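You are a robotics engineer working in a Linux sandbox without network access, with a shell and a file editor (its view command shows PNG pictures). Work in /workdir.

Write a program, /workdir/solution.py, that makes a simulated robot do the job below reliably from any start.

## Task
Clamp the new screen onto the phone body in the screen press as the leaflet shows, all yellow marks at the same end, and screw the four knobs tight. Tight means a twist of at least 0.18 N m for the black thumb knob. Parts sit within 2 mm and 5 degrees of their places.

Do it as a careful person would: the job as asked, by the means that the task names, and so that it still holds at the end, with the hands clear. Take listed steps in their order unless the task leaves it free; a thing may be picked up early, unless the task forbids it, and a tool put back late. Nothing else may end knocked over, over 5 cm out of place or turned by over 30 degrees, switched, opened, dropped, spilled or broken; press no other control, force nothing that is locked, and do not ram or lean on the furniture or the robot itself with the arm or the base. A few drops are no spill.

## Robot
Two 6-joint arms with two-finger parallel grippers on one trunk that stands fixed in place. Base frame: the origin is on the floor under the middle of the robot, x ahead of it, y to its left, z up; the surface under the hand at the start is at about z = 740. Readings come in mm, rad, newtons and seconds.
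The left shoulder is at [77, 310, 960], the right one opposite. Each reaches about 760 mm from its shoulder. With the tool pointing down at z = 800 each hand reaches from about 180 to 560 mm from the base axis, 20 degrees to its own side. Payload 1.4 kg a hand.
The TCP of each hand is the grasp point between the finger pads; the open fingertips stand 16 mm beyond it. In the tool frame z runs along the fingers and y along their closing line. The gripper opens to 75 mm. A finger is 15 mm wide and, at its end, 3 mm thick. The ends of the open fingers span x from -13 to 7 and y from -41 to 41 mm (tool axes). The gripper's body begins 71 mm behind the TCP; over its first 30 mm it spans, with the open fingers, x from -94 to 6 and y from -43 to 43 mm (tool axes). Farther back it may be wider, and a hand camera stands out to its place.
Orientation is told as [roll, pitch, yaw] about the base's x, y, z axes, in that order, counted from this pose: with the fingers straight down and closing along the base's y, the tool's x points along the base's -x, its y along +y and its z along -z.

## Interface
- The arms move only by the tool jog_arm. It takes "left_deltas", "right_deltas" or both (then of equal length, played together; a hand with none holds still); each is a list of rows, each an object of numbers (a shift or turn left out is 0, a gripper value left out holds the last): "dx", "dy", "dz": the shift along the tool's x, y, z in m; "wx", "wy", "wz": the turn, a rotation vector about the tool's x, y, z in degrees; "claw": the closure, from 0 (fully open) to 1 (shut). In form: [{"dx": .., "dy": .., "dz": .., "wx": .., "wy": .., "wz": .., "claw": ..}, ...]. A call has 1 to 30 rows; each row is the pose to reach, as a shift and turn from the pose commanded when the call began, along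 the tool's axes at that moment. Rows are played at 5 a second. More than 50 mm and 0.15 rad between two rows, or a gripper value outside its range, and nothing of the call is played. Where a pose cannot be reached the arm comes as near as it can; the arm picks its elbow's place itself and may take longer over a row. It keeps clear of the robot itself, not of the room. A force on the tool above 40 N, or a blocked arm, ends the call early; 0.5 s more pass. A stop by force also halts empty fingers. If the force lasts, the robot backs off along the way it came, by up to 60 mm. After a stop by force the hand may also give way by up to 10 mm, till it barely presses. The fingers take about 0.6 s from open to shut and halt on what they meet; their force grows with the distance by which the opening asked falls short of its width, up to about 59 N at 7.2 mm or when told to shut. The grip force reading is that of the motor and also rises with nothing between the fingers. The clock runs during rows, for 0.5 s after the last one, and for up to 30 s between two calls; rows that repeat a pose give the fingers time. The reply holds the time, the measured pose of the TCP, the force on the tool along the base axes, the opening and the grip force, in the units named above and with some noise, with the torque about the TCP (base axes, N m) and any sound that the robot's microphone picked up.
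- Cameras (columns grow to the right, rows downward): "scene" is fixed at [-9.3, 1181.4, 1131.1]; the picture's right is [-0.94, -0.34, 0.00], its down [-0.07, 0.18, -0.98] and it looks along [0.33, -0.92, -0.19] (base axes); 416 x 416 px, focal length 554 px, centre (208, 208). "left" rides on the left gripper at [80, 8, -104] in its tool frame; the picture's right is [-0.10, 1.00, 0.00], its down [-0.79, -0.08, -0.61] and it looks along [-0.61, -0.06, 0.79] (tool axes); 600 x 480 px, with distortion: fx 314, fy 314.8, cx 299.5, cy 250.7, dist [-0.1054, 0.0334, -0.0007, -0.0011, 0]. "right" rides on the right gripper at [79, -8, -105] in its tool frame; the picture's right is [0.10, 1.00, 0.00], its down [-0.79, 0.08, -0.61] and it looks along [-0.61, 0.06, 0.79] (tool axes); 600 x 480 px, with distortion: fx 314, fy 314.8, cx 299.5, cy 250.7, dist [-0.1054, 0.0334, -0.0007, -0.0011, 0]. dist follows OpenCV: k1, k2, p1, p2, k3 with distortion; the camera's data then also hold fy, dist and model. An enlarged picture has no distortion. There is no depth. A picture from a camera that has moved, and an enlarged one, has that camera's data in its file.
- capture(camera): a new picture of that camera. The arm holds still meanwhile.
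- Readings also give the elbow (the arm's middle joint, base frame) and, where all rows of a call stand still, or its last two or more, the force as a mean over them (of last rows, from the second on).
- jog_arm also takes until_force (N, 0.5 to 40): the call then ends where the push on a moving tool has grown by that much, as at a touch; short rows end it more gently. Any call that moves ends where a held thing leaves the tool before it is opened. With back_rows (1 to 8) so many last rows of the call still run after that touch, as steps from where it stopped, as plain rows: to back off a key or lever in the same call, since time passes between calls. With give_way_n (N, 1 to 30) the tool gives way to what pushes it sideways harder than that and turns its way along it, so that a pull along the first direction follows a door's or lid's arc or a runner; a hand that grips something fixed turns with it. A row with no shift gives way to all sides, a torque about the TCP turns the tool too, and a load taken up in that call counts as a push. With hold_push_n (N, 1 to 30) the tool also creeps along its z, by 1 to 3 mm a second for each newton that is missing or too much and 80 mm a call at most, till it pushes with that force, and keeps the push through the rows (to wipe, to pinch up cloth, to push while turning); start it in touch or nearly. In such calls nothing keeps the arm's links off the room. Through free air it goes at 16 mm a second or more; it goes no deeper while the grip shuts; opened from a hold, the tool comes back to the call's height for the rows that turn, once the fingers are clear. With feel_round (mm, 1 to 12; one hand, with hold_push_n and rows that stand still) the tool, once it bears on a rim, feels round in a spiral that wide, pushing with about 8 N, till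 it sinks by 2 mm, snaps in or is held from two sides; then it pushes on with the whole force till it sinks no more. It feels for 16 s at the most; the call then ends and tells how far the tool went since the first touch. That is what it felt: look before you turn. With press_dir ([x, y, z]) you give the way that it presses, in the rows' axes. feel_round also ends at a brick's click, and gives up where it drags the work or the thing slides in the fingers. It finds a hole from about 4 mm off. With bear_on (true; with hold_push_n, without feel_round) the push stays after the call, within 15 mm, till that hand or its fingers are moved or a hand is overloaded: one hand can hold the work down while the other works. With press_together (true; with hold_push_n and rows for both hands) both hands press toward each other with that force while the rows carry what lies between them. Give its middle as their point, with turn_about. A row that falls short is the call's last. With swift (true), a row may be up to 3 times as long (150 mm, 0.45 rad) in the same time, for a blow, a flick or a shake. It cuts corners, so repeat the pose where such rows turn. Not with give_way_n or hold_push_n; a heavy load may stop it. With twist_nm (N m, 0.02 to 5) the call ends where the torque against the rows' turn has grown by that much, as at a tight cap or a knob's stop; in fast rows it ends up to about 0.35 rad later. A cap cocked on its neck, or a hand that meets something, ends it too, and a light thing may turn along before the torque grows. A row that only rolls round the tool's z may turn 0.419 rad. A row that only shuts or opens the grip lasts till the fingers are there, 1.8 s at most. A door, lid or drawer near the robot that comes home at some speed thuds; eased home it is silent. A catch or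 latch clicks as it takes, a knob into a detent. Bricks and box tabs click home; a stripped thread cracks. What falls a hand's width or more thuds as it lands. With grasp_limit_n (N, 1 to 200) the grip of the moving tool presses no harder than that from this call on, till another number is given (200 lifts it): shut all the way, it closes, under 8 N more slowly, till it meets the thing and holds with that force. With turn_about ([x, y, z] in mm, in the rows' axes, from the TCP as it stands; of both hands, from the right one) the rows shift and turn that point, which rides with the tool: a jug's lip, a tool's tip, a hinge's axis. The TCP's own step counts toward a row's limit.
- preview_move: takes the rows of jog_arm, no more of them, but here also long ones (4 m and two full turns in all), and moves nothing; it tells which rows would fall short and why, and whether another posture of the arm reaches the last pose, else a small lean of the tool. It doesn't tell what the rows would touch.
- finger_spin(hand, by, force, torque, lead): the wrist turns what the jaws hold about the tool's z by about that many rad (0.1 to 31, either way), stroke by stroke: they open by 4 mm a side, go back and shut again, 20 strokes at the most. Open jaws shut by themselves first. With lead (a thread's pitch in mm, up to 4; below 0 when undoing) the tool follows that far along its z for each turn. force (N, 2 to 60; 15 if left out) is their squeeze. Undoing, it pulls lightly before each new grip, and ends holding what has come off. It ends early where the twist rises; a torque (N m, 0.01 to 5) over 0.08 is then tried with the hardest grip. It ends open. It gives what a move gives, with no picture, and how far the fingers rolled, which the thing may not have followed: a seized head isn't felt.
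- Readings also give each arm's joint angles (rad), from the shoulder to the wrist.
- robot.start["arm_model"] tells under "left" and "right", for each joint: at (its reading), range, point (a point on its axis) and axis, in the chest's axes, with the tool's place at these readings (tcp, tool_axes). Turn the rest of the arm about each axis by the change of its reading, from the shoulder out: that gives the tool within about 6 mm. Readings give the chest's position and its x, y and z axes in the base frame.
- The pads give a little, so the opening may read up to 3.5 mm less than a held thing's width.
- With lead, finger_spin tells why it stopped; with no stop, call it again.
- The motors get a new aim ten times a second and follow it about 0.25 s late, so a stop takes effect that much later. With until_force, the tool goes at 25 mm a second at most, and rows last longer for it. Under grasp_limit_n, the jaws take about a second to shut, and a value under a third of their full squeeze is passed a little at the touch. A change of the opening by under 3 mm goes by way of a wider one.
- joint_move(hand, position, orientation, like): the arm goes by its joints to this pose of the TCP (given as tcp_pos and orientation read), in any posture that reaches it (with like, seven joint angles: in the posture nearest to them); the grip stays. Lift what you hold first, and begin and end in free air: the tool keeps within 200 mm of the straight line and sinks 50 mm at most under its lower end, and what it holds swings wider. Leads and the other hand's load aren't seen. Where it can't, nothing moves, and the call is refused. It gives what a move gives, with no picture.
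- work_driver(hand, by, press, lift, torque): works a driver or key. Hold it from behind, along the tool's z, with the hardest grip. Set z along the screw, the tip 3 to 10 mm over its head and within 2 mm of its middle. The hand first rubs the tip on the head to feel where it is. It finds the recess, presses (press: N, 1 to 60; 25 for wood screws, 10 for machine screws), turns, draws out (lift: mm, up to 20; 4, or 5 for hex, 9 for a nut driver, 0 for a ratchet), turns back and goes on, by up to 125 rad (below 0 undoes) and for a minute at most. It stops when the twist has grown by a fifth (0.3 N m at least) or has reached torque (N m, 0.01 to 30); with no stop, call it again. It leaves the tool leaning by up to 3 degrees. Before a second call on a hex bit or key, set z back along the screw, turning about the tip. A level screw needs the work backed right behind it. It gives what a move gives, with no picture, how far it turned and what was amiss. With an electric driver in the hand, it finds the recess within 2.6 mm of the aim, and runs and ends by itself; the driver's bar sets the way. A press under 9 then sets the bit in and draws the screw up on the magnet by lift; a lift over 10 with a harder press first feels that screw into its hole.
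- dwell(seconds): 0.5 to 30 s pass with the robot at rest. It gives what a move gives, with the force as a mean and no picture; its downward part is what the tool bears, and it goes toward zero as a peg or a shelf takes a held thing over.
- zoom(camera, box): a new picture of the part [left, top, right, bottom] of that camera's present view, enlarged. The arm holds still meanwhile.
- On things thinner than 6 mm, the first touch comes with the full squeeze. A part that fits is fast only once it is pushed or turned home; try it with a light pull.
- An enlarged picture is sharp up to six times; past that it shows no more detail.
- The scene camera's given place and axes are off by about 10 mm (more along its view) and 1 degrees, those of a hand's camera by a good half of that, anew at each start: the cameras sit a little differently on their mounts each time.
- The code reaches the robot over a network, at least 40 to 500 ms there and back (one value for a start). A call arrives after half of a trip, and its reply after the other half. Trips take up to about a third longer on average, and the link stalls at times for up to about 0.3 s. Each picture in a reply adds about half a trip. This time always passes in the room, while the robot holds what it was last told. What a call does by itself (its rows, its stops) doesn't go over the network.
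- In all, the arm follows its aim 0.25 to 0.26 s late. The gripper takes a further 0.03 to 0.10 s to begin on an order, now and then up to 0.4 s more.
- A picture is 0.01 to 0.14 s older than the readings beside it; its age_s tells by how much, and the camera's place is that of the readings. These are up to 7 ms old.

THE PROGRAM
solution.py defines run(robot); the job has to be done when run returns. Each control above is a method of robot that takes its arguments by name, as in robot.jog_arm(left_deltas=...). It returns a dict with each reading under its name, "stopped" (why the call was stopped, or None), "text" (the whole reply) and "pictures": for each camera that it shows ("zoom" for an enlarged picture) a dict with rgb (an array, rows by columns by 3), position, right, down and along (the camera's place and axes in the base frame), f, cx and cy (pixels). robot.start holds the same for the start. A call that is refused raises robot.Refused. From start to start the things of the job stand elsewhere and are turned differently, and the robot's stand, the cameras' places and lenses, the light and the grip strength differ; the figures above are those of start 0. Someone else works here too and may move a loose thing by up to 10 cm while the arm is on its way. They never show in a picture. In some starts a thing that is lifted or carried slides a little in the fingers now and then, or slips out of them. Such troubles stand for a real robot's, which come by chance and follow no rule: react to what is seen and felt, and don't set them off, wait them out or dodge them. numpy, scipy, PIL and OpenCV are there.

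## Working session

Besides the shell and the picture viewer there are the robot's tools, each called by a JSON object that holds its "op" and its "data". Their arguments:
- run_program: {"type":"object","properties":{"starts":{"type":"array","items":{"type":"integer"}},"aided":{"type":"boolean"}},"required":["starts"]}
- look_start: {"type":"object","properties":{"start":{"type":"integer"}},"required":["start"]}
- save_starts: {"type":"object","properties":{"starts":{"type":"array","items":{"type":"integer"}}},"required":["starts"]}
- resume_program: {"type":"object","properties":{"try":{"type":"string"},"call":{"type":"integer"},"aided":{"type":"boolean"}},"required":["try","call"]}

Start 0 reads:
t: 0.0
left_tcp_pos: [269.4, 450.2, 961.4]
left_orientation: [-0.005, 0.021, 0.01]
left_force: [-0.3, 0.2, -0.5]
left_torque: [0.01, 0.03, -0.01]
left_finger_gap: 75.0
left_grip_force: 0.0
left_joint angles: [-0.532, 0.108, 0.0, 1.789, 1.265, 1.576, -0.524]
left_elbow: [102.1, 324.9, 1221.9]
right_tcp_pos: [306.4, -126.8, 966.3]
right_orientation: [0.014, 0.002, 0.012]
right_force: [-0.1, -0.5, -0.1]
right_torque: [0.04, 0.01, -0.02]
right_finger_gap: 75.0
right_grip_force: 0.1
right_joint angles: [0.532, 0.25, 0.0, 1.599, 1.288, 1.557, 0.52]
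right_elbow: [132.8, -257.0, 1215.9]
chest position: [0.0, -0.2, 960.0]
chest axes: [[1.0, 0.0004, 0.0], [-0.0004, 1.0, 0.0], [0.0, 0.0, 1.0]]
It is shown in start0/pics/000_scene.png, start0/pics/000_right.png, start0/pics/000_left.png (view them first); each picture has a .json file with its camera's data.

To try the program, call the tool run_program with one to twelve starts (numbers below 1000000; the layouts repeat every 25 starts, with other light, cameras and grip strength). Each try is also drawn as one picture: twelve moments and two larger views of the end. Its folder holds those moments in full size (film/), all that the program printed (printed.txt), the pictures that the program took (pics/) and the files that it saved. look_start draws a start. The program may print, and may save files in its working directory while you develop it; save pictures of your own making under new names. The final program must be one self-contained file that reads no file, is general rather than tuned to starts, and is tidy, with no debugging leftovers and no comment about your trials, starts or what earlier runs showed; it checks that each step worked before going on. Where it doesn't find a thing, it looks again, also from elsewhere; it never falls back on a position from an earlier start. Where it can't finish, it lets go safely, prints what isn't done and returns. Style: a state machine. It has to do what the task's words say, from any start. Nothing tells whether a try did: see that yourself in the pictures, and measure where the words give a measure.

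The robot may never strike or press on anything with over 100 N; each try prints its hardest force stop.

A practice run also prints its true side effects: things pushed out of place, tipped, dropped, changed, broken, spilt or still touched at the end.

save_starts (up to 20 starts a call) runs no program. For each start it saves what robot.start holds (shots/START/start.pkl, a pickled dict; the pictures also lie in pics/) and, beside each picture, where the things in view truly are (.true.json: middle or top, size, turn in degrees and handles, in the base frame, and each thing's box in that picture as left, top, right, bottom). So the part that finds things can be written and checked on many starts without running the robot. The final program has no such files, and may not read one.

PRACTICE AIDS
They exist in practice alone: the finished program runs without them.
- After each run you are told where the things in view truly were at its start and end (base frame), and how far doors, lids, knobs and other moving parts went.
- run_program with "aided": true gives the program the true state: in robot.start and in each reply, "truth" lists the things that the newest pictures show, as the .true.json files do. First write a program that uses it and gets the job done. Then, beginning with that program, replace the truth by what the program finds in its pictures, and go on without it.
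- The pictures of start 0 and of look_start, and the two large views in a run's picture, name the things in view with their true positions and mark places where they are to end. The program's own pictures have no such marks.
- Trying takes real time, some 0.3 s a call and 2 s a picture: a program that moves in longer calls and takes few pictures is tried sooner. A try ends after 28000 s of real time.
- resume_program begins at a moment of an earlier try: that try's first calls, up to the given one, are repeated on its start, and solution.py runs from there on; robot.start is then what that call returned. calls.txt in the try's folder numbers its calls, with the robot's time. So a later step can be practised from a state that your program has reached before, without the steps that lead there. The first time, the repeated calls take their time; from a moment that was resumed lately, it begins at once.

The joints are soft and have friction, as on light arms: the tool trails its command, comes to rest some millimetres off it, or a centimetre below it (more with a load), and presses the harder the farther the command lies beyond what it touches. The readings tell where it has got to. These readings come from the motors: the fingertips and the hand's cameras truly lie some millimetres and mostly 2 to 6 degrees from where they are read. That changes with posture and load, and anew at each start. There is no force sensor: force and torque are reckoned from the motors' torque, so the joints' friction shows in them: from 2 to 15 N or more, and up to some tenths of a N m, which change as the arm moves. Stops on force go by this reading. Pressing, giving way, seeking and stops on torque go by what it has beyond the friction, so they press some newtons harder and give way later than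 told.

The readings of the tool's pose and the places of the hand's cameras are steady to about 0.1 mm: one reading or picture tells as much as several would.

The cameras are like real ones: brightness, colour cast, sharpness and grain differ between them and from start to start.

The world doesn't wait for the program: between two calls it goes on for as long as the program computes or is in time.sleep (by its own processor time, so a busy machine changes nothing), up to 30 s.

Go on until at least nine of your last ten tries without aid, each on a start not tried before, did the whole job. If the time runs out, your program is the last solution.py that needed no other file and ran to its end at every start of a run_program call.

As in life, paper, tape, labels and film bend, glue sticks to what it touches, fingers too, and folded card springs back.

```bash
cd /workdir && ls -laR . | head -50 && cat start0/pics/*.json; nproc; free -g; python3 -c "import cv2, numpy, scipy; print(cv2.__version__, numpy.__version__, scipy.__version__)"
```

```text
.:
total 16
drwxr-xr-x  4 agent agent 4096 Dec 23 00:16 .
drwxr-xr-x 22 root  root  4096 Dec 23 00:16 ..
drwxr-xr-x  2 agent agent 4096 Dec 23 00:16 pics
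drwxr-xr-x  3 agent agent 4096 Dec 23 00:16 start0

./pics:
total 8
drwxr-xr-x 2 agent agent 4096 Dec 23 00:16 .
drwxr-xr-x 4 agent agent 4096 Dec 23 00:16 ..

./start0:
total 12
drwxr-xr-x 3 agent agent 4096 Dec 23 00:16 .
drwxr-xr-x 4 agent agent 4096 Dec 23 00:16 ..
drwxr-xr-x 2 agent agent 4096 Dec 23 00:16 pics

./start0/pics:
total 1096
drwxr-xr-x 2 agent agent   4096 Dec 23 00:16 .
drwxr-xr-x 3 agent agent   4096 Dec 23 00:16 ..
-rw-r--r-- 1 agent agent    278 Jan  1  1970 000_left.json
-rw-r--r-- 1 agent agent 392038 Jan  1  1970 000_left.png
-rw-r--r-- 1 agent agent    274 Jan  1  1970 000_right.json
-rw-r--r-- 1 agent agent 447771 Jan  1  1970 000_right.png
-rw-r--r-- 1 agent agent    194 Jan  1  1970 000_scene.json
-rw-r--r-- 1 agent agent 257199 Jan  1  1970 000_scene.png
{"position": [191.0, 457.2, 1067.7], "right": [0.0881, 0.9961, -0.0059], "down": [0.7996, -0.0672, 0.5968], "along": [0.5941, -0.0573, -0.8024], "f": 314.0, "cx": 299.5, "cy": 250.7, "fy": 314.8, "dist": [-0.1054, 0.0334, -0.0007, -0.0011, 0], "model": "radial", "age_s": 0.027}{"position": [228.0, -137.5, 1070.0], "right": [-0.11, 0.9938, 0.0158], "down": [0.7871, 0.0774, 0.612], "along": [0.6069, 0.0797, -0.7908], "f": 314.0, "cx": 299.5, "cy": 250.7, "fy": 314.8, "dist": [-0.1054, 0.0334, -0.0007, -0.0011, 0], "model": "radial", "age_s": 0.038}{"position": [-9.3, 1181.4, 1131.1], "right": [-0.9403, -0.3403, 0.0], "down": [-0.066, 0.1824, -0.981], "along": [0.3338, -0.9225, -0.194], "f": 553.6, "cx": 208.0, "cy": 208.0, "age_s": 0.053}2
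               total        used        free      shared  buff/cache   available
Mem:               3           0           3           0           0           3
Swap:              0           0           0
4.12.0 2.3.5 1.16.1
```

View /workdir/start0/pics/000_scene.png

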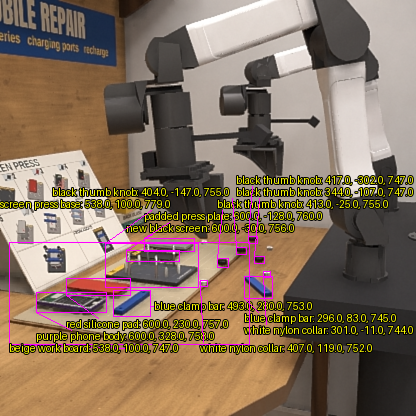

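View /workdir/start0/pics/000_right.png

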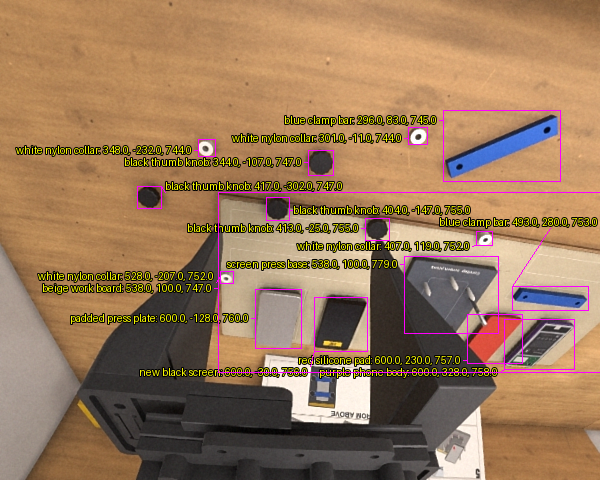

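View /workdir/start0/pics/000_left.png

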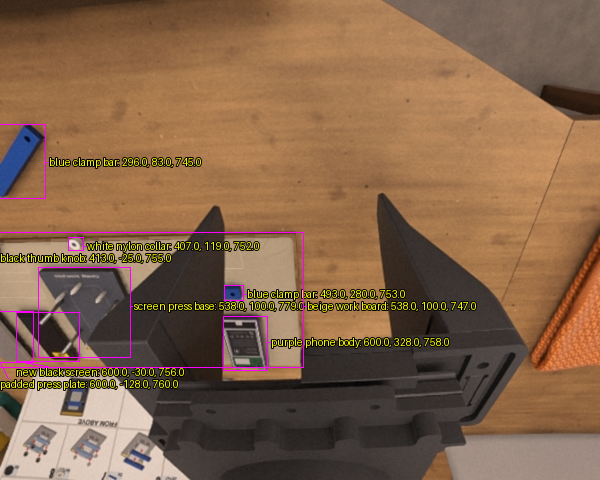

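{"op": "save_starts", "data": {"starts": [0,1,2,3,4,5,6,7,8,9,10,11]}}

```text
shots/0: start.pkl, pics/000_scene.true.json, pics/000_right.true.json, pics/000_left.true.json
shots/1: start.pkl, pics/000_scene.true.json, pics/000_right.true.json, pics/000_left.true.json
shots/2: start.pkl, pics/000_scene.true.json, pics/000_right.true.json, pics/000_left.true.json
shots/3: start.pkl, pics/000_scene.true.json, pics/000_right.true.json, pics/000_left.true.json
shots/4: start.pkl, pics/000_scene.true.json, pics/000_right.true.json, pics/000_left.true.json
shots/5: start.pkl, pics/000_scene.true.json, pics/000_right.true.json, pics/000_left.true.json
shots/6: start.pkl, pics/000_scene.true.json, pics/000_right.true.json, pics/000_left.true.json
shots/7: start.pkl, pics/000_scene.true.json, pics/000_right.true.json, pics/000_left.true.json
shots/8: start.pkl, pics/000_scene.true.json, pics/000_right.true.json, pics/000_left.true.json
shots/9: start.pkl, pics/000_scene.true.json, pics/000_right.true.json, pics/000_left.true.json
shots/10: start.pkl, pics/000_scene.true.json, pics/000_right.true.json, pics/000_left.true.json
shots/11: start.pkl, pics/000_scene.true.json, pics/000_right.true.json, pics/000_left.true.json
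```

{"op": "look_start", "data": {"start": 1}}

```text
t: 0.0
left_tcp_pos: [340.4, 199.3, 965.5]
left_orientation: [-0.009, -0.002, -0.007]
left_force: [-0.2, 0.6, 0.1]
left_torque: [0.03, -0.01, -0.03]
left_finger_gap: 75.1
left_grip_force: 0.0
left_joint angles: [0.298, 0.255, 0.0, 1.593, 1.288, 1.564, 0.291]
left_elbow: [143.1, 275.0, 1214.9]
right_tcp_pos: [255.3, -91.1, 1019.6]
right_orientation: [0.01, 0.003, 0.009]
right_force: [-0.4, 0.0, 0.4]
right_torque: [0.01, 0.03, 0.04]
right_finger_gap: 75.1
right_grip_force: 0.0
right_joint angles: [0.714, 0.183, 0.0, 1.468, 1.487, 1.56, 0.705]
right_elbow: [111.9, -255.1, 1219.9]
chest position: [0.0, 0.0, 960.0]
chest axes: [[1.0, 0.0, 0.0], [0.0, 1.0, 0.0], [0.0, 0.0, 1.0]]
pictures: runs/002_start1/pics/000_scene.png, runs/002_start1/pics/000_right.png, runs/002_start1/pics/000_left.png
```

```bash
cd /workdir && cat shots/0/pics/000_right.true.json; echo; echo; cat shots/0/pics/000_scene.true.json; echo; python3 -c "
import pickle
d=pickle.load(open('shots/0/start.pkl','rb'))
for k,v in d.items():
    if k=='pictures':
        for c,p in v.items():
            print(c,{a:(b if a!='rgb' else b.shape) for a,b in p.items()})
    else: print(k,repr(v))
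"
```

```text
{"time_s": 0.0, "things": [{"name": "red silicone pad", "centre": [600.0, 230.0, 757.0], "size": [59.0, 124.0, 5.0], "yaw": -90.0, "tilt": 0, "foot_top_z": [755.0, 760.0], "box": [467, 314, 522, 363]}, {"name": "purple phone body", "centre": [600.0, 328.0, 758.0], "size": [59.0, 124.0, 7.0], "yaw": -90.0, "tilt": 0, "foot_top_z": [755.0, 762.0], "box": [504, 319, 574, 369]}, {"name": "new black screen", "centre": [600.0, -30.0, 756.0], "size": [59.0, 124.0, 3.0], "yaw": -90.0, "tilt": 0, "foot_top_z": [755.0, 758.0], "box": [314, 297, 367, 351]}, {"name": "padded press plate", "centre": [600.0, -128.0, 760.0], "size": [59.0, 124.0, 10.0], "yaw": -90.0, "tilt": 0, "foot_top_z": [755.0, 765.0], "box": [255, 289, 301, 348]}, {"name": "blue clamp bar", "centre": [493.0, 280.0, 753.0], "size": [116.0, 20.0, 10.0], "yaw": -90.0, "tilt": 0, "foot_top_z": [748.0, 758.0], "box": [512, 286, 588, 310]}, {"name": "blue clamp bar", "centre": [296.0, 83.0, 745.0], "size": [116.0, 20.0, 10.0], "yaw": -54.0, "tilt": 0, "foot_top_z": [740.0, 750.0], "box": [443, 110, 560, 181]}, {"name": "white nylon collar", "centre": [301.0, -11.0, 744.0], "size": [16.0, 16.0, 8.0], "yaw": -95.0, "tilt": 0, "foot_top_z": [740.0, 748.0], "box": [408, 127, 427, 144]}, {"name": "white nylon collar", "centre": [407.0, 119.0, 752.0], "size": [16.0, 16.0, 8.0], "yaw": -56.0, "tilt": 0, "foot_top_z": [748.0, 756.0], "box": [476, 231, 492, 245]}, {"name": "white nylon collar", "centre": [348.0, -232.0, 744.0], "size": [16.0, 16.0, 8.0], "yaw": -14.0, "tilt": 0, "foot_top_z": [740.0, 748.0], "box": [198, 139, 215, 156]}, {"name": "white nylon collar", "centre": [528.0, -207.0, 752.0], "size": [16.0, 16.0, 8.0], "yaw": 16.0, "tilt": 0, "foot_top_z": [748.0, 756.0], "box": [220, 271, 233, 283]}, {"name":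 "black thumb knob", "centre": [413.0, -25.0, 755.0], "size": [26.0, 26.0, 15.0], "yaw": -57.0, "tilt": 0, "foot_top_z": [748.0, 763.0], "box": [365, 218, 389, 240]}, {"name": "black thumb knob", "centre": [344.0, -107.0, 747.0], "size": [26.0, 26.0, 15.0], "yaw": 2.0, "tilt": 0, "foot_top_z": [740.0, 755.0], "box": [308, 150, 333, 175]}, {"name": "black thumb knob", "centre": [404.0, -147.0, 755.0], "size": [26.0, 26.0, 15.0], "yaw": -119.0, "tilt": 0, "foot_top_z": [748.0, 763.0], "box": [266, 197, 289, 220]}, {"name": "black thumb knob", "centre": [417.0, -302.0, 747.0], "size": [26.0, 26.0, 15.0], "yaw": -112.0, "tilt": 0, "foot_top_z": [740.0, 755.0], "box": [137, 186, 161, 208]}, {"name": "screen press base", "centre": [538.0, 100.0, 779.0], "size": [124.0, 176.0, 62.0], "yaw": -90.0, "tilt": 0, "foot_top_z": [748.0, 810.0], "box": [404, 256, 498, 333]}, {"name": "beige work board", "centre": [538.0, 100.0, 747.0], "size": [640.0, 270.0, 15.0], "yaw": -90.0, "tilt": 0, "foot_top_z": [740.0, 755.0], "box": [218, 192, 613, 372]}]}

{"time_s": 0.0, "things": [{"name": "red silicone pad", "centre": [600.0, 230.0, 757.0], "size": [59.0, 124.0, 5.0], "yaw": -90.0, "tilt": 0, "foot_top_z": [755.0, 760.0], "box": [66, 278, 130, 295]}, {"name": "purple phone body", "centre": [600.0, 328.0, 758.0], "size": [59.0, 124.0, 7.0], "yaw": -90.0, "tilt": 0, "foot_top_z": [755.0, 762.0], "box": [36, 292, 106, 312]}, {"name": "new black screen", "centre": [600.0, -30.0, 756.0], "size": [59.0, 124.0, 3.0], "yaw": -90.0, "tilt": 0, "foot_top_z": [755.0, 758.0], "box": [126, 250, 179, 261]}, {"name": "padded press plate", "centre": [600.0, -128.0, 760.0], "size": [59.0, 124.0, 10.0], "yaw": -90.0, "tilt": 0, "foot_top_z": [755.0, 765.0], "box": [144, 238, 194, 251]}, {"name": "blue clamp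 bar", "centre": [493.0, 280.0, 753.0], "size": [116.0, 20.0, 10.0], "yaw": -90.0, "tilt": 0, "foot_top_z": [748.0, 758.0], "box": [113, 290, 150, 316]}, {"name": "blue clamp bar", "centre": [296.0, 83.0, 745.0], "size": [116.0, 20.0, 10.0], "yaw": -54.0, "tilt": 0, "foot_top_z": [740.0, 750.0], "box": [244, 276, 272, 298]}, {"name": "white nylon collar", "centre": [301.0, -11.0, 744.0], "size": [16.0, 16.0, 8.0], "yaw": -95.0, "tilt": 0, "foot_top_z": [740.0, 748.0], "box": [263, 271, 270, 277]}, {"name": "white nylon collar", "centre": [407.0, 119.0, 752.0], "size": [16.0, 16.0, 8.0], "yaw": -56.0, "tilt": 0, "foot_top_z": [748.0, 756.0], "box": [200, 280, 207, 286]}, {"name": "white nylon collar", "centre": [348.0, -232.0, 744.0], "size": [16.0, 16.0, 8.0], "yaw": -14.0, "tilt": 0, "foot_top_z": [740.0, 748.0]}, {"name": "white nylon collar", "centre": [528.0, -207.0, 752.0], "size": [16.0, 16.0, 8.0], "yaw": 16.0, "tilt": 0, "foot_top_z": [748.0, 756.0]}, {"name": "black thumb knob", "centre": [413.0, -25.0, 755.0], "size": [26.0, 26.0, 15.0], "yaw": -57.0, "tilt": 0, "foot_top_z": [748.0, 763.0], "box": [217, 258, 228, 267]}, {"name": "black thumb knob", "centre": [344.0, -107.0, 747.0], "size": [26.0, 26.0, 15.0], "yaw": 2.0, "tilt": 0, "foot_top_z": [740.0, 755.0], "box": [254, 256, 264, 263]}, {"name": "black thumb knob", "centre": [404.0, -147.0, 755.0], "size": [26.0, 26.0, 15.0], "yaw": -119.0, "tilt": 0, "foot_top_z": [748.0, 763.0], "box": [236, 247, 246, 254]}, {"name": "black thumb knob", "centre": [417.0, -302.0, 747.0], "size": [26.0, 26.0, 15.0], "yaw": -112.0, "tilt": 0, "foot_top_z": [740.0, 755.0], "box": [248, 236, 257, 243]}, {"name": "screen press base", "centre": [538.0, 100.0, 779.0], "size": [124.0, 176.0, 62.0], "yaw": -90.0, "tilt": 0, "foot_top_z":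 [748.0, 810.0], "box": [105, 243, 198, 287]}, {"name": "beige work board", "centre": [538.0, 100.0, 747.0], "size": [640.0, 270.0, 15.0], "yaw": -90.0, "tilt": 0, "foot_top_z": [740.0, 755.0], "box": [9, 242, 249, 344]}]}
stopped None
text 't: 0.0\nleft_tcp_pos: [269.4, 450.2, 961.4]\nleft_orientation: [-0.005, 0.021, 0.01]\nleft_force: [-0.3, 0.2, -0.5]\nleft_torque: [0.01, 0.03, -0.01]\nleft_finger_gap: 75.0\nleft_grip_force: 0.0\nleft_joint angles: [-0.532, 0.108, 0.0, 1.789, 1.265, 1.576, -0.524]\nleft_elbow: [102.1, 324.9, 1221.9]\nright_tcp_pos: [306.4, -126.8, 966.3]\nright_orientation: [0.014, 0.002, 0.012]\nright_force: [-0.1, -0.5, -0.1]\nright_torque: [0.04, 0.01, -0.02]\nright_finger_gap: 75.0\nright_grip_force: 0.1\nright_joint angles: [0.532, 0.25, 0.0, 1.599, 1.288, 1.557, 0.52]\nright_elbow: [132.8, -257.0, 1215.9]\nchest position: [0.0, -0.2, 960.0]\nchest axes: [[1.0, 0.0004, 0.0], [-0.0004, 1.0, 0.0], [0.0, 0.0, 1.0]]'
t 0.0
left_tcp_pos [269.4, 450.2, 961.4]
left_orientation [-0.005, 0.021, 0.01]
left_force [-0.3, 0.2, -0.5]
left_torque [0.01, 0.03, -0.01]
left_finger_gap 75.0
left_grip_force 0.0
left_joint angles [-0.532, 0.108, 0.0, 1.789, 1.265, 1.576, -0.524]
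left_elbow [102.1, 324.9, 1221.9]
right_tcp_pos [306.4, -126.8, 966.3]
right_orientation [0.014, 0.002, 0.012]
right_force [-0.1, -0.5, -0.1]
right_torque [0.04, 0.01, -0.02]
right_finger_gap 75.0
right_grip_force 0.1
right_joint angles [0.532, 0.25, 0.0, 1.599, 1.288, 1.557, 0.52]
right_elbow [132.8, -257.0, 1215.9]
chest position [0.0, -0.2, 960.0]
chest axes [[1.0, 0.0004, 0.0], [-0.0004, 1.0, 0.0], [0.0, 0.0, 1.0]]
scene {'position': array([  -9.3, 1181.4, 1131.1]), 'right': array([-0.9403, -0.3403,  0.    ]), 'down': array([-0.066 ,  0.1824, -0.981 ]), 'along': array([ 0.3338, -0.9225, -0.194 ]), 'f': 553.6, 'cx': 208.0, 'cy': 208.0, 'age_s': 0.053, 'rgb': (416, 416, 3)}
right {'position': array([ 228. , -137.5, 1070. ]), 'right': array([-0.11  ,  0.9938,  0.0158]), 'down': array([0.7871, 0.0774, 0.612 ]), 'along': array([ 0.6069,  0.0797, -0.7908]), 'f': 314.0, 'cx': 299.5, 'cy': 250.7, 'fy': 314.8, 'dist': array([-0.1054,  0.0334, -0.0007, -0.0011,  0.    ]), 'model': 'radial', 'age_s': 0.038, 'rgb': (480, 600, 3)}
left {'position': array([ 191. ,  457.2, 1067.7]), 'right': array([ 0.0881,  0.9961, -0.0059]), 'down': array([ 0.7996, -0.0672,  0.5968]), 'along': array([ 0.5941, -0.0573, -0.8024]), 'f': 314.0, 'cx': 299.5, 'cy': 250.7, 'fy': 314.8, 'dist': array([-0.1054,  0.0334, -0.0007, -0.0011,  0.    ]), 'model': 'radial', 'age_s': 0.027, 'rgb': (480, 600, 3)}
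arm_model {'left': {'at': [-0.53285, 0.10804, 0.0, 1.78896, 1.26467, 1.57673, -0.52325], 'range': [[-2.58309, 3.01942], [-1.53589, 2.05949], [0.0, 0.0], [0.03491, 3.05433], [-1.53589, 1.53589], [0.03491, 3.10669], [-2.05949, 2.05949]], 'point': [[60.0, 300.0, -40.9], [77.2, 310.1, 0.0], [77.2, 310.1, 0.0], [101.8, 324.6, 262.5], [318.2, 452.2, 240.8], [351.0, 471.6, 166.0], [316.2, 451.3, 131.5]], 'axis': [[0.0, 0.0, -1.0], [-0.5079, 0.8614, 0.0], [0.0, 0.0, 0.0], [-0.5079, 0.8614, 0.0], [-0.5079, 0.8614, 0.0], [0.8612, 0.5078, -0.0201], [0.0203, 0.0051, 0.9998]], 'slides': [False, False, False, False, False, False, False], 'tcp': [269.6, 450.3, 1.4], 'tool_axes': [[-0.9998, -0.0093, 0.0203], [-0.0094, 0.9999, -0.0049], [-0.0203, -0.0051, -0.9998]]}, 'right': {'at': [0.53233, 0.24888, 0.0, 1.5989, 1.28823, 1.55736, 0.51976], 'range': [[-2.58309, 3.01942], [-1.53589, 2.05949], [0.0, 0.0], [0.03491, 3.05433], [-1.53589, 1.53589], [0.03491, 3.10669], [-2.05949, 2.05949]], 'point': [[60.0, -300.0, -40.9], [77.2, -289.8, 0.0], [77.2, -289.8, 0.0], [133.3, -256.8, 255.9], [350.5, -128.9, 246.6], [384.9, -108.7, 172.8], [350.7, -128.2, 137.3]], 'axis': [[0.0, 0.0, 1.0], [-0.5075, 0.8616, 0.0], [0.0, 0.0, 0.0], [-0.5075, 0.8616, 0.0], [-0.5075, 0.8616, 0.0], [-0.8616, -0.5075, -0.0055], [-0.0021, 0.0144, -0.9999]], 'slides': [False, False, False, False, False, False, False], 'tcp': [306.5, -126.9, 6.4], 'tool_axes': [[-0.9999, -0.0126, 0.0019], [-0.0126, 0.9998, 0.0145], [-0.0021, 0.0144, -0.9999]]}}
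```

View /workdir/runs/002_start1/pics/000_scene.png

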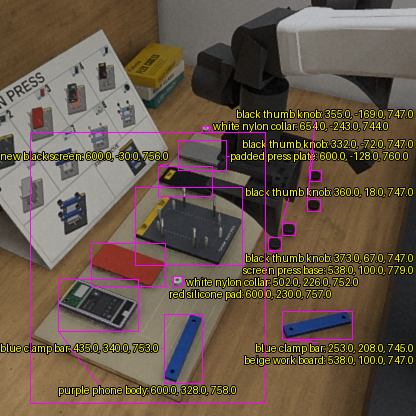

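View /workdir/runs/002_start1/pics/000_right.png

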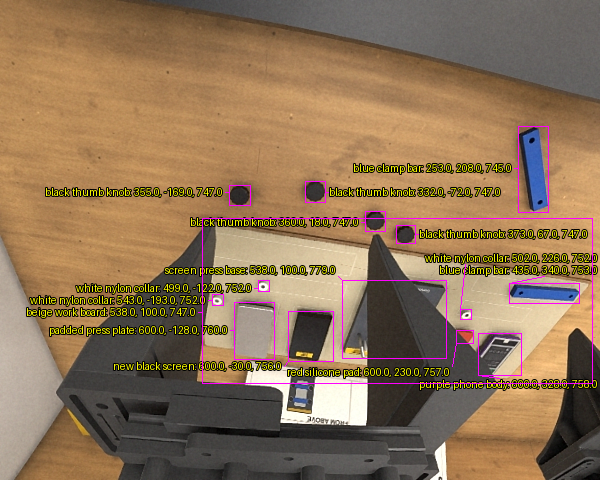

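{"op": "save_starts", "data": {"starts": [12,13,14,15,16,17,18,19,20,21,22,23,24]}}

```text
shots/12: start.pkl, pics/000_scene.true.json, pics/000_right.true.json, pics/000_left.true.json
shots/13: start.pkl, pics/000_scene.true.json, pics/000_right.true.json, pics/000_left.true.json
shots/14: start.pkl, pics/000_scene.true.json, pics/000_right.true.json, pics/000_left.true.json
shots/15: start.pkl, pics/000_scene.true.json, pics/000_right.true.json, pics/000_left.true.json
shots/16: start.pkl, pics/000_scene.true.json, pics/000_right.true.json, pics/000_left.true.json
shots/17: start.pkl, pics/000_scene.true.json, pics/000_right.true.json, pics/000_left.true.json
shots/18: start.pkl, pics/000_scene.true.json, pics/000_right.true.json, pics/000_left.true.json
shots/19: start.pkl, pics/000_scene.true.json, pics/000_right.true.json, pics/000_left.true.json
shots/20: start.pkl, pics/000_scene.true.json, pics/000_right.true.json, pics/000_left.true.json
shots/21: start.pkl, pics/000_scene.true.json, pics/000_right.true.json, pics/000_left.true.json
shots/22: start.pkl, pics/000_scene.true.json, pics/000_right.true.json, pics/000_left.true.json
shots/23: start.pkl, pics/000_scene.true.json, pics/000_right.true.json, pics/000_left.true.json
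shots/24: start.pkl, pics/000_scene.true.json, pics/000_right.true.json, pics/000_left.true.json
```

```bash
cd /workdir && mkdir -p tools && cat > tools/layouts.py <<'E'
import json,pickle,numpy as np
for s in range(25):
    th={}
    for c in ('scene','left','right'):
        for t in json.load(open(f'shots/{s}/pics/000_{c}.true.json'))['things']:
            th[(t['name'],tuple(t['centre']))]=t
    d=pickle.load(open(f'shots/{s}/start.pkl','rb'))
    print('==',s,'L',d['left_tcp_pos'],'R',d['right_tcp_pos'],'scene',d['pictures']['scene']['position'],d['pictures']['scene']['f'],d['pictures']['scene']['rgb'].shape,'chest',d['chest position'], d['pictures']['left']['f'],d['pictures']['left']['rgb'].shape)
    by={}
    for (n,c),t in th.items(): by.setdefault(n,[]).append(t)
    for n in sorted(by):
        print('   ',n,by[n][0]['size'],' '.join(f"({t['centre'][0]:.0f},{t['centre'][1]:.0f},{t['centre'][2]:.0f}|{t['yaw']:.0f})" for t in by[n]))
E
python3 tools/layouts.py
```

```text
== 0 L [269.4, 450.2, 961.4] R [306.4, -126.8, 966.3] scene [  -9.3 1181.4 1131.1] 553.6 (416, 416, 3) chest [0.0, -0.2, 960.0] 314.0 (480, 600, 3)
    beige work board [640.0, 270.0, 15.0] (538,100,747|-90)
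    black thumb knob [26.0, 26.0, 15.0] (413,-25,755|-57) (344,-107,747|2) (404,-147,755|-119) (417,-302,747|-112)
    blue clamp bar [116.0, 20.0, 10.0] (493,280,753|-90) (296,83,745|-54)
    new black screen [59.0, 124.0, 3.0] (600,-30,756|-90)
    padded press plate [59.0, 124.0, 10.0] (600,-128,760|-90)
    purple phone body [59.0, 124.0, 7.0] (600,328,758|-90)
    red silicone pad [59.0, 124.0, 5.0] (600,230,757|-90)
    screen press base [124.0, 176.0, 62.0] (538,100,779|-90)
    white nylon collar [16.0, 16.0, 8.0] (301,-11,744|-95) (407,119,752|-56) (348,-232,744|-14) (528,-207,752|16)
== 1 L [340.4, 199.3, 965.5] R [255.3, -91.1, 1019.6] scene [ 234.4  720.5 1446.8] 490.9 (416, 416, 3) chest [0.0, 0.0, 960.0] 314.0 (480, 600, 3)
    beige work board [640.0, 270.0, 15.0] (538,100,747|-90)
    black thumb knob [26.0, 26.0, 15.0] (373,67,747|101) (360,18,747|-62) (332,-72,747|150) (355,-169,747|66)
    blue clamp bar [116.0, 20.0, 10.0] (253,208,745|-142) (435,340,753|95)
    new black screen [59.0, 124.0, 3.0] (600,-30,756|-90)
    padded press plate [59.0, 124.0, 10.0] (600,-128,760|-90)
    purple phone body [59.0, 124.0, 7.0] (600,328,758|-90)
    red silicone pad [59.0, 124.0, 5.0] (600,230,757|-90)
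    screen press base [124.0, 176.0, 62.0] (538,100,779|-90)
    white nylon collar [16.0, 16.0, 8.0] (502,226,752|-162) (499,-122,752|-143) (654,-243,744|-30) (543,-193,752|169)
== 2 L [280.9, 431.1, 963.3] R [291.6, -163.0, 1026.7] scene [ 136.2  280.3 2115.7] 490.0 (416, 416, 3) chest [0.0, -0.1, 960.0] 314.0 (480, 600, 3)
    black thumb knob [26.0, 26.0, 15.0] (440,-12,755|-90) (460,-61,755|176) (389,-127,752|109) (337,-169,747|-115)
    blue clamp bar [116.0, 20.0, 10.0] (340,-49,745|52) (457,247,753|-76)
    new black screen [59.0, 124.0, 3.0] (600,-30,756|-90)
    padded press plate [59.0, 124.0, 10.0] (600,-128,760|-90)
    purple phone body [59.0, 124.0, 7.0] (600,328,758|-90)
    red silicone pad [59.0, 124.0, 5.0] (600,230,757|-90)
    screen press base [124.0, 176.0, 62.0] (538,100,779|-90)
    white nylon collar [16.0, 16.0, 8.0] (341,-239,744|-95) (346,95,744|124) (657,28,752|30) (462,-240,744|74)
== 3 L [259.5, 463.3, 963.7] R [312.3, -111.3, 966.7] scene [ 334.4  741.3 1469.2] 448.4 (416, 416, 3) chest [-0.1, -0.1, 960.0] 314.0 (480, 600, 3)
    beige work board [640.0, 270.0, 15.0] (538,100,747|-90)
    black thumb knob [26.0, 26.0, 15.0] (459,-19,755|100) (336,-9,747|-132) (394,-80,749|-89) (429,-254,747|-75)
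    blue clamp bar [116.0, 20.0, 10.0] (576,393,753|5) (419,358,753|94)
    new black screen [59.0, 124.0, 3.0] (600,-30,756|-90)
    padded press plate [59.0, 124.0, 10.0] (600,-128,760|-90)
    purple phone body [59.0, 124.0, 7.0] (600,328,758|-90)
    red silicone pad [59.0, 124.0, 5.0] (600,230,757|-90)
    screen press base [124.0, 176.0, 62.0] (538,100,779|-90)
    white nylon collar [16.0, 16.0, 8.0] (418,139,752|1) (408,66,752|-13) (671,147,752|87) (543,-218,752|42)
== 4 L [278.5, 433.0, 962.2] R [274.6, -189.4, 1014.3] scene [ 263.4   42.  1797. ] 360.5 (416, 416, 3) chest [-0.2, -0.1, 959.9] 314.0 (480, 600, 3)
    black thumb knob [26.0, 26.0, 15.0] (414,36,755|76) (485,-64,755|-62) (424,-113,755|104) (456,-168,755|-40)
    blue clamp bar [116.0, 20.0, 10.0] (315,65,745|-59) (299,342,745|46)
    new black screen [59.0, 124.0, 3.0] (600,-30,756|-90)
    padded press plate [59.0, 124.0, 10.0] (600,-128,760|-90)
    purple phone body [59.0, 124.0, 7.0] (600,328,758|-90)
    red silicone pad [59.0, 124.0, 5.0] (600,230,757|-90)
    white nylon collar [16.0, 16.0, 8.0] (323,-232,744|-82) (525,-286,744|117) (340,-107,744|-38) (494,-238,744|84)
== 5 L [348.6, 185.7, 966.3] R [267.5, -59.4, 966.2] scene [ 111.1  688.8 1471.6] 435.7 (416, 416, 3) chest [0.2, 0.1, 960.0] 314.0 (480, 600, 3)
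    beige work board [640.0, 270.0, 15.0] (538,150,747|-90)
    black thumb knob [26.0, 26.0, 15.0] (416,118,755|45) (503,45,755|87) (435,-48,755|-62) (440,-133,755|-90)
    blue clamp bar [116.0, 20.0, 10.0] (356,-1,745|-103) (462,369,753|100)
    new black screen [59.0, 124.0, 3.0] (600,20,756|-90)
    padded press plate [59.0, 124.0, 10.0] (600,-78,760|-90)
    purple phone body [59.0, 124.0, 7.0] (600,378,758|-90)
    red silicone pad [59.0, 124.0, 5.0] (600,280,757|-90)
    screen press base [124.0, 176.0, 62.0] (538,150,779|-90)
    white nylon collar [16.0, 16.0, 8.0] (335,332,744|-39) (352,-202,744|86) (464,61,752|143) (414,-181,747|-177)
== 6 L [311.5, 115.0, 966.3] R [288.0, -166.7, 1027.4] scene [ 314.7  816.2 1343.8] 445.8 (416, 416, 3) chest [-0.1, -0.0, 960.1] 314.0 (480, 600, 3)
    beige work board [640.0, 270.0, 15.0] (538,100,747|-90)
    black thumb knob [26.0, 26.0, 15.0] (440,-12,755|-90) (488,-99,755|59) (440,-126,755|-90) (526,-284,747|58)
    blue clamp bar [116.0, 20.0, 10.0] (329,297,745|-157) (466,390,753|-63)
    new black screen [59.0, 124.0, 3.0] (600,-30,756|-90)
    padded press plate [59.0, 124.0, 10.0] (600,-128,760|-90)
    purple phone body [59.0, 124.0, 7.0] (600,328,758|-90)
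    red silicone pad [59.0, 124.0, 5.0] (600,230,757|-90)
    screen press base [124.0, 176.0, 62.0] (538,100,779|-90)
    white nylon collar [16.0, 16.0, 8.0] (407,-211,752|112) (527,-232,744|-176) (356,107,744|-120) (389,-140,744|24)
== 7 L [341.1, 197.7, 965.9] R [268.1, -456.4, 964.1] scene [ -38.3  926.5 1602.4] 571.5 (416, 416, 3) chest [0.1, 0.1, 960.0] 314.0 (480, 600, 3)
    beige work board [640.0, 270.0, 15.0] (538,100,747|-90)
    black thumb knob [26.0, 26.0, 15.0] (440,-12,755|-90) (395,-82,751|-35) (456,-131,755|139) (435,-239,747|132)
    blue clamp bar [116.0, 20.0, 10.0] (370,192,750|-139) (334,61,745|-113)
    new black screen [59.0, 124.0, 3.0] (600,-30,756|-90)
    padded press plate [59.0, 124.0, 10.0] (600,-128,760|-90)
    purple phone body [59.0, 124.0, 7.0] (600,328,758|-90)
    red silicone pad [59.0, 124.0, 5.0] (600,230,757|-90)
    screen press base [124.0, 176.0, 62.0] (538,100,779|-90)
    white nylon collar [16.0, 16.0, 8.0] (389,279,744|-25) (320,-218,744|76) (578,-198,752|34) (489,-262,744|-166)
== 8 L [310.4, 246.8, 965.0] R [267.3, -61.6, 1011.8] scene [ -54.3 1049.1 1537.9] 559.7 (416, 416, 3) chest [0.0, 0.1, 960.2] 314.0 (480, 600, 3)
    beige work board [640.0, 270.0, 15.0] (538,150,747|-90)
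    black thumb knob [26.0, 26.0, 15.0] (501,58,755|-98) (296,15,747|-132) (332,-58,747|55) (524,-145,755|-79)
    blue clamp bar [116.0, 20.0, 10.0] (493,330,753|-90) (335,326,745|-128)
    new black screen [59.0, 124.0, 3.0] (600,20,756|-90)
    padded press plate [59.0, 124.0, 10.0] (600,-78,760|-90)
    purple phone body [59.0, 124.0, 7.0] (600,378,758|-90)
    red silicone pad [59.0, 124.0, 5.0] (600,280,757|-90)
    screen press base [124.0, 176.0, 62.0] (538,150,779|-90)
    white nylon collar [16.0, 16.0, 8.0] (307,193,744|-47) (377,122,744|-21) (291,122,744|-178) (342,-8,744|-162)
== 9 L [294.5, 158.1, 1003.1] R [276.9, -442.1, 1003.8] scene [ -24.8 -202.6 2074. ] 571.5 (416, 416, 3) chest [-0.1, 0.1, 959.8] 314.0 (480, 600, 3)
    beige work board [640.0, 270.0, 15.0] (538,100,747|-90)
    black thumb knob [26.0, 26.0, 15.0] (315,-59,747|-9) (467,-93,755|-111) (234,-23,747|106) (433,-258,747|38)
    blue clamp bar [116.0, 20.0, 10.0] (335,232,745|-13) (392,366,750|101)
    new black screen [59.0, 124.0, 3.0] (600,-30,756|-90)
    padded press plate [59.0, 124.0, 10.0] (600,-128,760|-90)
    purple phone body [59.0, 124.0, 7.0] (600,328,758|-90)
    red silicone pad [59.0, 124.0, 5.0] (600,230,757|-90)
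    screen press base [124.0, 176.0, 62.0] (538,100,779|-90)
    white nylon collar [16.0, 16.0, 8.0] (391,137,744|-128) (499,-231,747|177) (462,-313,744|36) (479,-47,752|-55)
== 10 L [299.0, 150.0, 965.7] R [277.4, -434.2, 998.8] scene [ 279.   189.  1789.4] 534.7 (416, 416, 3) chest [0.0, -0.1, 959.9] 314.0 (480, 600, 3)
    beige work board [640.0, 270.0, 15.0] (538,100,747|-90)
    black thumb knob [26.0, 26.0, 15.0] (440,-12,755|-90) (484,-110,755|138) (392,-113,749|-14) (527,-227,752|168)
    blue clamp bar [116.0, 20.0, 10.0] (322,308,745|79) (418,372,753|58)
    new black screen [59.0, 124.0, 3.0] (600,-30,756|-90)
    padded press plate [59.0, 124.0, 10.0] (600,-128,760|-90)
    purple phone body [59.0, 124.0, 7.0] (600,328,758|-90)
    red silicone pad [59.0, 124.0, 5.0] (600,230,757|-90)
    screen press base [124.0, 176.0, 62.0] (538,100,779|-90)
    white nylon collar [16.0, 16.0, 8.0] (462,228,752|-1) (490,4,752|93) (490,-214,752|42) (380,53,744|95)
== 11 L [308.1, 126.7, 965.5] R [296.4, -150.2, 1006.1] scene [-104.4  998.3 1548. ] 522.4 (416, 416, 3) chest [-0.1, 0.1, 960.0] 314.0 (480, 600, 3)
    beige work board [640.0, 270.0, 15.0] (538,150,747|-90)
    black thumb knob [26.0, 26.0, 15.0] (352,36,747|-175) (440,17,755|117) (396,-65,751|-79) (563,-169,755|136)
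    blue clamp bar [116.0, 20.0, 10.0] (421,315,753|13) (391,419,750|-78)
    new black screen [59.0, 124.0, 3.0] (600,20,756|-90)
    padded press plate [59.0, 124.0, 10.0] (600,-78,760|-90)
    purple phone body [59.0, 124.0, 7.0] (600,378,758|-90)
    red silicone pad [59.0, 124.0, 5.0] (600,280,757|-90)
    screen press base [124.0, 176.0, 62.0] (538,150,779|-90)
    white nylon collar [16.0, 16.0, 8.0] (392,-110,747|-84) (338,-181,744|13) (322,179,744|-56) (405,-144,752|-109)
== 12 L [268.1, 451.7, 1011.2] R [311.6, -113.5, 966.7] scene [ 253.2  321.6 1785.8] 395.0 (416, 416, 3) chest [-0.1, -0.1, 960.1] 314.0 (480, 600, 3)
    beige work board [640.0, 270.0, 15.0] (538,100,747|-90)
    black thumb knob [26.0, 26.0, 15.0] (356,-7,747|-65) (304,-14,747|-87) (326,-87,747|-174) (385,-137,752|-113)
    blue clamp bar [116.0, 20.0, 10.0] (495,339,753|-95) (410,288,753|117)
    new black screen [59.0, 124.0, 3.0] (600,-30,756|-90)
    padded press plate [59.0, 124.0, 10.0] (600,-128,760|-90)
    purple phone body [59.0, 124.0, 7.0] (600,328,758|-90)
    red silicone pad [59.0, 124.0, 5.0] (600,230,757|-90)
    screen press base [124.0, 176.0, 62.0] (538,100,779|-90)
    white nylon collar [16.0, 16.0, 8.0] (429,-34,752|131) (412,47,752|0) (549,-213,752|-5) (337,-202,744|-85)
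== 13 L [296.6, 153.1, 965.8] R [304.9, -132.4, 1010.4] scene [ -24.7  706.4 1171. ] 511.8 (416, 416, 3) chest [-0.1, 0.1, 960.0] 314.0 (480, 600, 3)
    beige work board [640.0, 270.0, 15.0] (538,100,747|-90)
    black thumb knob [26.0, 26.0, 15.0] (377,53,747|92) (460,-14,755|86) (337,-135,747|53) (427,-195,755|56)
    blue clamp bar [116.0, 20.0, 10.0] (460,334,753|-5) (303,234,745|50)
    new black screen [59.0, 124.0, 3.0] (600,-30,756|-90)
    padded press plate [59.0, 124.0, 10.0] (600,-128,760|-90)
    purple phone body [59.0, 124.0, 7.0] (600,328,758|-90)
    red silicone pad [59.0, 124.0, 5.0] (600,230,757|-90)
    screen press base [124.0, 176.0, 62.0] (538,100,779|-90)
    white nylon collar [16.0, 16.0, 8.0] (371,104,744|-165) (661,42,752|-83) (320,-201,744|75) (394,-19,747|-87)
== 14 L [349.0, 182.7, 966.3] R [305.4, -129.4, 999.2] scene [ 137.   822.5 1380.9] 571.5 (416, 416, 3) chest [-0.0, 0.1, 959.9] 314.0 (480, 600, 3)
    beige work board [640.0, 270.0, 15.0] (538,150,747|-90)
    black thumb knob [26.0, 26.0, 15.0] (331,36,747|-84) (336,-74,747|-178) (474,-84,755|153) (556,-177,751|-162)
    blue clamp bar [116.0, 20.0, 10.0] (505,408,753|92) (398,336,751|-82)
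    new black screen [59.0, 124.0, 3.0] (600,20,756|-90)
    padded press plate [59.0, 124.0, 10.0] (600,-78,760|-90)
    purple phone body [59.0, 124.0, 7.0] (600,378,758|-90)
    red silicone pad [59.0, 124.0, 5.0] (600,280,757|-90)
    screen press base [124.0, 176.0, 62.0] (538,150,779|-90)
    white nylon collar [16.0, 16.0, 8.0] (397,-104,748|165) (381,177,744|-134) (354,138,744|152) (390,-185,744|173)
== 15 L [272.2, 449.0, 1010.7] R [345.1, -189.9, 966.4] scene [  90.3  147.6 2106.1] 571.5 (416, 416, 3) chest [-0.0, -0.2, 960.0] 314.0 (480, 600, 3)
    beige work board [640.0, 270.0, 15.0] (538,100,747|-90)
    black thumb knob [26.0, 26.0, 15.0] (294,102,747|-92) (312,-15,747|-18) (418,-122,755|67) (458,-229,749|-5)
    blue clamp bar [116.0, 20.0, 10.0] (319,185,745|-42) (464,349,753|37)
    new black screen [59.0, 124.0, 3.0] (600,-30,756|-90)
    padded press plate [59.0, 124.0, 10.0] (600,-128,760|-90)
    purple phone body [59.0, 124.0, 7.0] (600,328,758|-90)
    red silicone pad [59.0, 124.0, 5.0] (600,230,757|-90)
    screen press base [124.0, 176.0, 62.0] (538,100,779|-90)
    white nylon collar [16.0, 16.0, 8.0] (480,-56,752|143) (446,192,752|77) (668,147,752|-135) (312,-184,744|103)
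== 16 L [260.9, 467.3, 962.9] R [301.4, -141.7, 965.8] scene [ 259.   620.2 1579.3] 513.9 (416, 416, 3) chest [-0.1, -0.0, 960.0] 314.0 (480, 600, 3)
    beige work board [640.0, 270.0, 15.0] (538,100,747|-90)
    black thumb knob [26.0, 26.0, 15.0] (497,-7,755|-22) (301,-5,747|15) (293,-168,747|94) (364,-191,747|95)
    blue clamp bar [116.0, 20.0, 10.0] (493,280,753|-90) (328,104,745|50)
    new black screen [59.0, 124.0, 3.0] (600,-30,756|-90)
    padded press plate [59.0, 124.0, 10.0] (600,-128,760|-90)
    purple phone body [59.0, 124.0, 7.0] (600,328,758|-90)
    red silicone pad [59.0, 124.0, 5.0] (600,230,757|-90)
    screen press base [124.0, 176.0, 62.0] (538,100,779|-90)
    white nylon collar [16.0, 16.0, 8.0] (447,303,752|136) (584,-181,752|2) (486,-188,752|21) (548,-269,744|-127)
== 17 L [317.4, 106.8, 967.2] R [344.7, -252.3, 1004.0] scene [ 280.5  -28.3 1751.4] 446.1 (416, 416, 3) chest [0.0, 0.2, 960.0] 314.0 (480, 600, 3)
    beige work board [640.0, 270.0, 15.0] (538,50,747|-90)
    black thumb knob [26.0, 26.0, 15.0] (480,-78,755|-123) (353,-111,747|-152) (473,-191,755|132) (393,-302,747|135)
    blue clamp bar [116.0, 20.0, 10.0] (329,163,745|179) (358,65,750|169)
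    new black screen [59.0, 124.0, 3.0] (600,-80,756|-90)
    padded press plate [59.0, 124.0, 10.0] (600,-178,760|-90)
    purple phone body [59.0, 124.0, 7.0] (600,278,758|-90)
    red silicone pad [59.0, 124.0, 5.0] (600,180,757|-90)
    screen press base [124.0, 176.0, 62.0] (538,50,779|-90)
    white nylon collar [16.0, 16.0, 8.0] (374,-11,744|57) (302,-109,744|80) (535,-363,744|113) (473,-289,744|67)
== 18 L [265.9, 68.2, 966.1] R [309.2, -120.2, 966.6] scene [ 189.5  744.7 1362. ] 511.9 (416, 416, 3) chest [0.1, 0.2, 959.9] 314.0 (480, 600, 3)
    beige work board [640.0, 270.0, 15.0] (538,100,747|-90)
    black thumb knob [26.0, 26.0, 15.0] (480,-29,755|31) (320,-22,747|-154) (416,-117,755|81) (437,-284,747|4)
    blue clamp bar [116.0, 20.0, 10.0] (386,313,751|23) (356,189,749|154)
    new black screen [59.0, 124.0, 3.0] (600,-30,756|-90)
    padded press plate [59.0, 124.0, 10.0] (600,-128,760|-90)
    purple phone body [59.0, 124.0, 7.0] (600,328,758|-90)
    red silicone pad [59.0, 124.0, 5.0] (600,230,757|-90)
    screen press base [124.0, 176.0, 62.0] (538,100,779|-90)
    white nylon collar [16.0, 16.0, 8.0] (296,-93,744|43) (522,-236,744|38) (689,-36,744|-34) (424,-167,752|101)
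== 19 L [273.5, 444.6, 965.2] R [341.6, -198.8, 965.6] scene [ 100.3  807.5 1876.9] 545.7 (416, 416, 3) chest [0.1, 0.0, 960.0] 314.0 (480, 600, 3)
    beige work board [640.0, 270.0, 15.0] (538,100,747|-90)
    black thumb knob [26.0, 26.0, 15.0] (423,52,755|-4) (429,-44,755|-60) (462,-141,755|7) (316,-164,747|62)
    blue clamp bar [116.0, 20.0, 10.0] (279,223,745|-78) (647,394,753|-170)
    new black screen [59.0, 124.0, 3.0] (600,-30,756|-90)
    padded press plate [59.0, 124.0, 10.0] (600,-128,760|-90)
    purple phone body [59.0, 124.0, 7.0] (600,328,758|-90)
    red silicone pad [59.0, 124.0, 5.0] (600,230,757|-90)
    screen press base [124.0, 176.0, 62.0] (538,100,779|-90)
    white nylon collar [16.0, 16.0, 8.0] (348,-232,744|60) (430,-253,744|-119) (388,130,744|-70) (374,-64,744|119)
== 20 L [312.2, 113.1, 990.6] R [306.9, -126.6, 966.3] scene [ 263.4  751.8 1460.9] 461.8 (416, 416, 3) chest [0.1, 0.1, 960.1] 314.0 (480, 600, 3)
    beige work board [640.0, 270.0, 15.0] (588,150,747|-90)
    black thumb knob [26.0, 26.0, 15.0] (329,143,747|-66) (481,24,755|-95) (490,-76,755|-90) (382,-142,747|-51)
    blue clamp bar [116.0, 20.0, 10.0] (423,269,749|67) (481,434,753|163)
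    new black screen [59.0, 124.0, 3.0] (650,20,756|-90)
    padded press plate [59.0, 124.0, 10.0] (650,-78,760|-90)
    purple phone body [59.0, 124.0, 7.0] (650,378,758|-90)
    red silicone pad [59.0, 124.0, 5.0] (650,280,757|-90)
    screen press base [124.0, 176.0, 62.0] (588,150,779|-90)
    white nylon collar [16.0, 16.0, 8.0] (503,-187,744|25) (460,-152,752|108) (461,-201,744|-143) (527,56,752|53)
== 21 L [310.4, 117.0, 965.9] R [297.0, -151.7, 965.4] scene [ 329.3  568.3 1635.1] 478.2 (416, 416, 3) chest [0.2, -0.0, 959.8] 314.0 (480, 600, 3)
    beige work board [640.0, 270.0, 15.0] (538,100,747|-90)
    black thumb knob [26.0, 26.0, 15.0] (394,-50,749|128) (303,-30,747|-2) (443,-110,755|-92) (414,-185,755|90)
    blue clamp bar [116.0, 20.0, 10.0] (412,354,753|8) (371,167,750|-39)
    new black screen [59.0, 124.0, 3.0] (600,-30,756|-90)
    padded press plate [59.0, 124.0, 10.0] (600,-128,760|-90)
    purple phone body [59.0, 124.0, 7.0] (600,328,758|-90)
    red silicone pad [59.0, 124.0, 5.0] (600,230,757|-90)
    screen press base [124.0, 176.0, 62.0] (538,100,779|-90)
    white nylon collar [16.0, 16.0, 8.0] (376,36,744|-169) (474,187,752|72) (415,-259,744|-147) (240,-93,744|-15)
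== 22 L [299.3, 143.3, 965.9] R [256.7, -84.8, 994.1] scene [  84.5  851.4 1168.1] 571.5 (416, 416, 3) chest [-0.0, -0.1, 960.0] 314.0 (480, 600, 3)
    beige work board [640.0, 270.0, 15.0] (538,150,747|-90)
    black thumb knob [26.0, 26.0, 15.0] (382,25,747|179) (394,-41,749|6) (440,-76,755|-90) (426,-237,747|-110)
    blue clamp bar [116.0, 20.0, 10.0] (362,182,750|-10) (396,303,752|-61)
    new black screen [59.0, 124.0, 3.0] (600,20,756|-90)
    padded press plate [59.0, 124.0, 10.0] (600,-78,760|-90)
    purple phone body [59.0, 124.0, 7.0] (600,378,758|-90)
    red silicone pad [59.0, 124.0, 5.0] (600,280,757|-90)
    screen press base [124.0, 176.0, 62.0] (538,150,779|-90)
    white nylon collar [16.0, 16.0, 8.0] (307,-56,744|158) (335,86,744|161) (390,-117,744|35) (342,22,744|-25)
== 23 L [308.3, 122.7, 966.4] R [319.9, -88.3, 966.4] scene [ 109.6  688.4 1325.1] 524.2 (416, 416, 3) chest [0.0, -0.1, 960.0] 314.0 (480, 600, 3)
    beige work board [640.0, 270.0, 15.0] (538,100,747|-90)
    black thumb knob [26.0, 26.0, 15.0] (479,-16,755|140) (347,-79,747|133) (347,-158,747|103) (461,-206,755|-53)
    blue clamp bar [116.0, 20.0, 10.0] (493,280,753|-90) (355,206,749|173)
    new black screen [59.0, 124.0, 3.0] (600,-30,756|-90)
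    padded press plate [59.0, 124.0, 10.0] (600,-128,760|-90)
    purple phone body [59.0, 124.0, 7.0] (600,328,758|-90)
    red silicone pad [59.0, 124.0, 5.0] (600,230,757|-90)
    screen press base [124.0, 176.0, 62.0] (538,100,779|-90)
    white nylon collar [16.0, 16.0, 8.0] (417,36,752|75) (336,-33,744|-108) (414,-239,744|138) (395,81,744|-97)
== 24 L [253.8, 99.3, 1023.8] R [347.9, -189.5, 966.1] scene [  59.9  696.9 1413.2] 522.4 (416, 416, 3) chest [0.0, 0.1, 960.0] 314.0 (480, 600, 3)
    beige work board [640.0, 270.0, 15.0] (538,100,747|-90)
    black thumb knob [26.0, 26.0, 15.0] (416,52,755|-83) (439,-5,755|163) (394,-146,749|116) (391,-205,752|-138)
    blue clamp bar [116.0, 20.0, 10.0] (493,280,753|-90) (608,414,753|-178)
    new black screen [59.0, 124.0, 3.0] (600,-30,756|-90)
    padded press plate [59.0, 124.0, 10.0] (600,-128,760|-90)
    purple phone body [59.0, 124.0, 7.0] (600,328,758|-90)
    red silicone pad [59.0, 124.0, 5.0] (600,230,757|-90)
    screen press base [124.0, 176.0, 62.0] (538,100,779|-90)
    white nylon collar [16.0, 16.0, 8.0] (405,-66,752|96) (477,-146,752|110) (337,1,744|-79) (428,-276,744|43)
```

```bash
cd /workdir && cat > solution.py <<'E'
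import numpy as np
from PIL import Image
def proj(p,P):
    d=np.array(P,float)-p['position']
    z=d@p['along']
    return np.array([p['cx']+p['f']*(d@p['right'])/z,p['cy']+p['f']*(d@p['down'])/z]),z
def run(robot):
    p=robot.start['pictures']['scene']
    i=0
    for P,r in [((800,100,850),260),((800,0,880),120),((800,200,880),120),((760,0,800),120),((760,200,800),120),((538,100,770),120),((600,280,757),120),((600,-80,757),120),((400,0,750),120)]:
        c,z=proj(p,P); h=p['f']*r/z
        box=[int(max(0,c[0]-h)),int(max(0,c[1]-h)),int(min(416,c[0]+h)),int(min(416,c[1]+h))]
        try:
            o=robot.zoom(camera='scene',box=box)
            z=o['pictures']['zoom']
            print(box,{k:(v if k!='rgb' else v.shape) for k,v in z.items()})
        except robot.Refused as e: print(box,e)
    print(o['text'])
E
```

```text
(no output)
```

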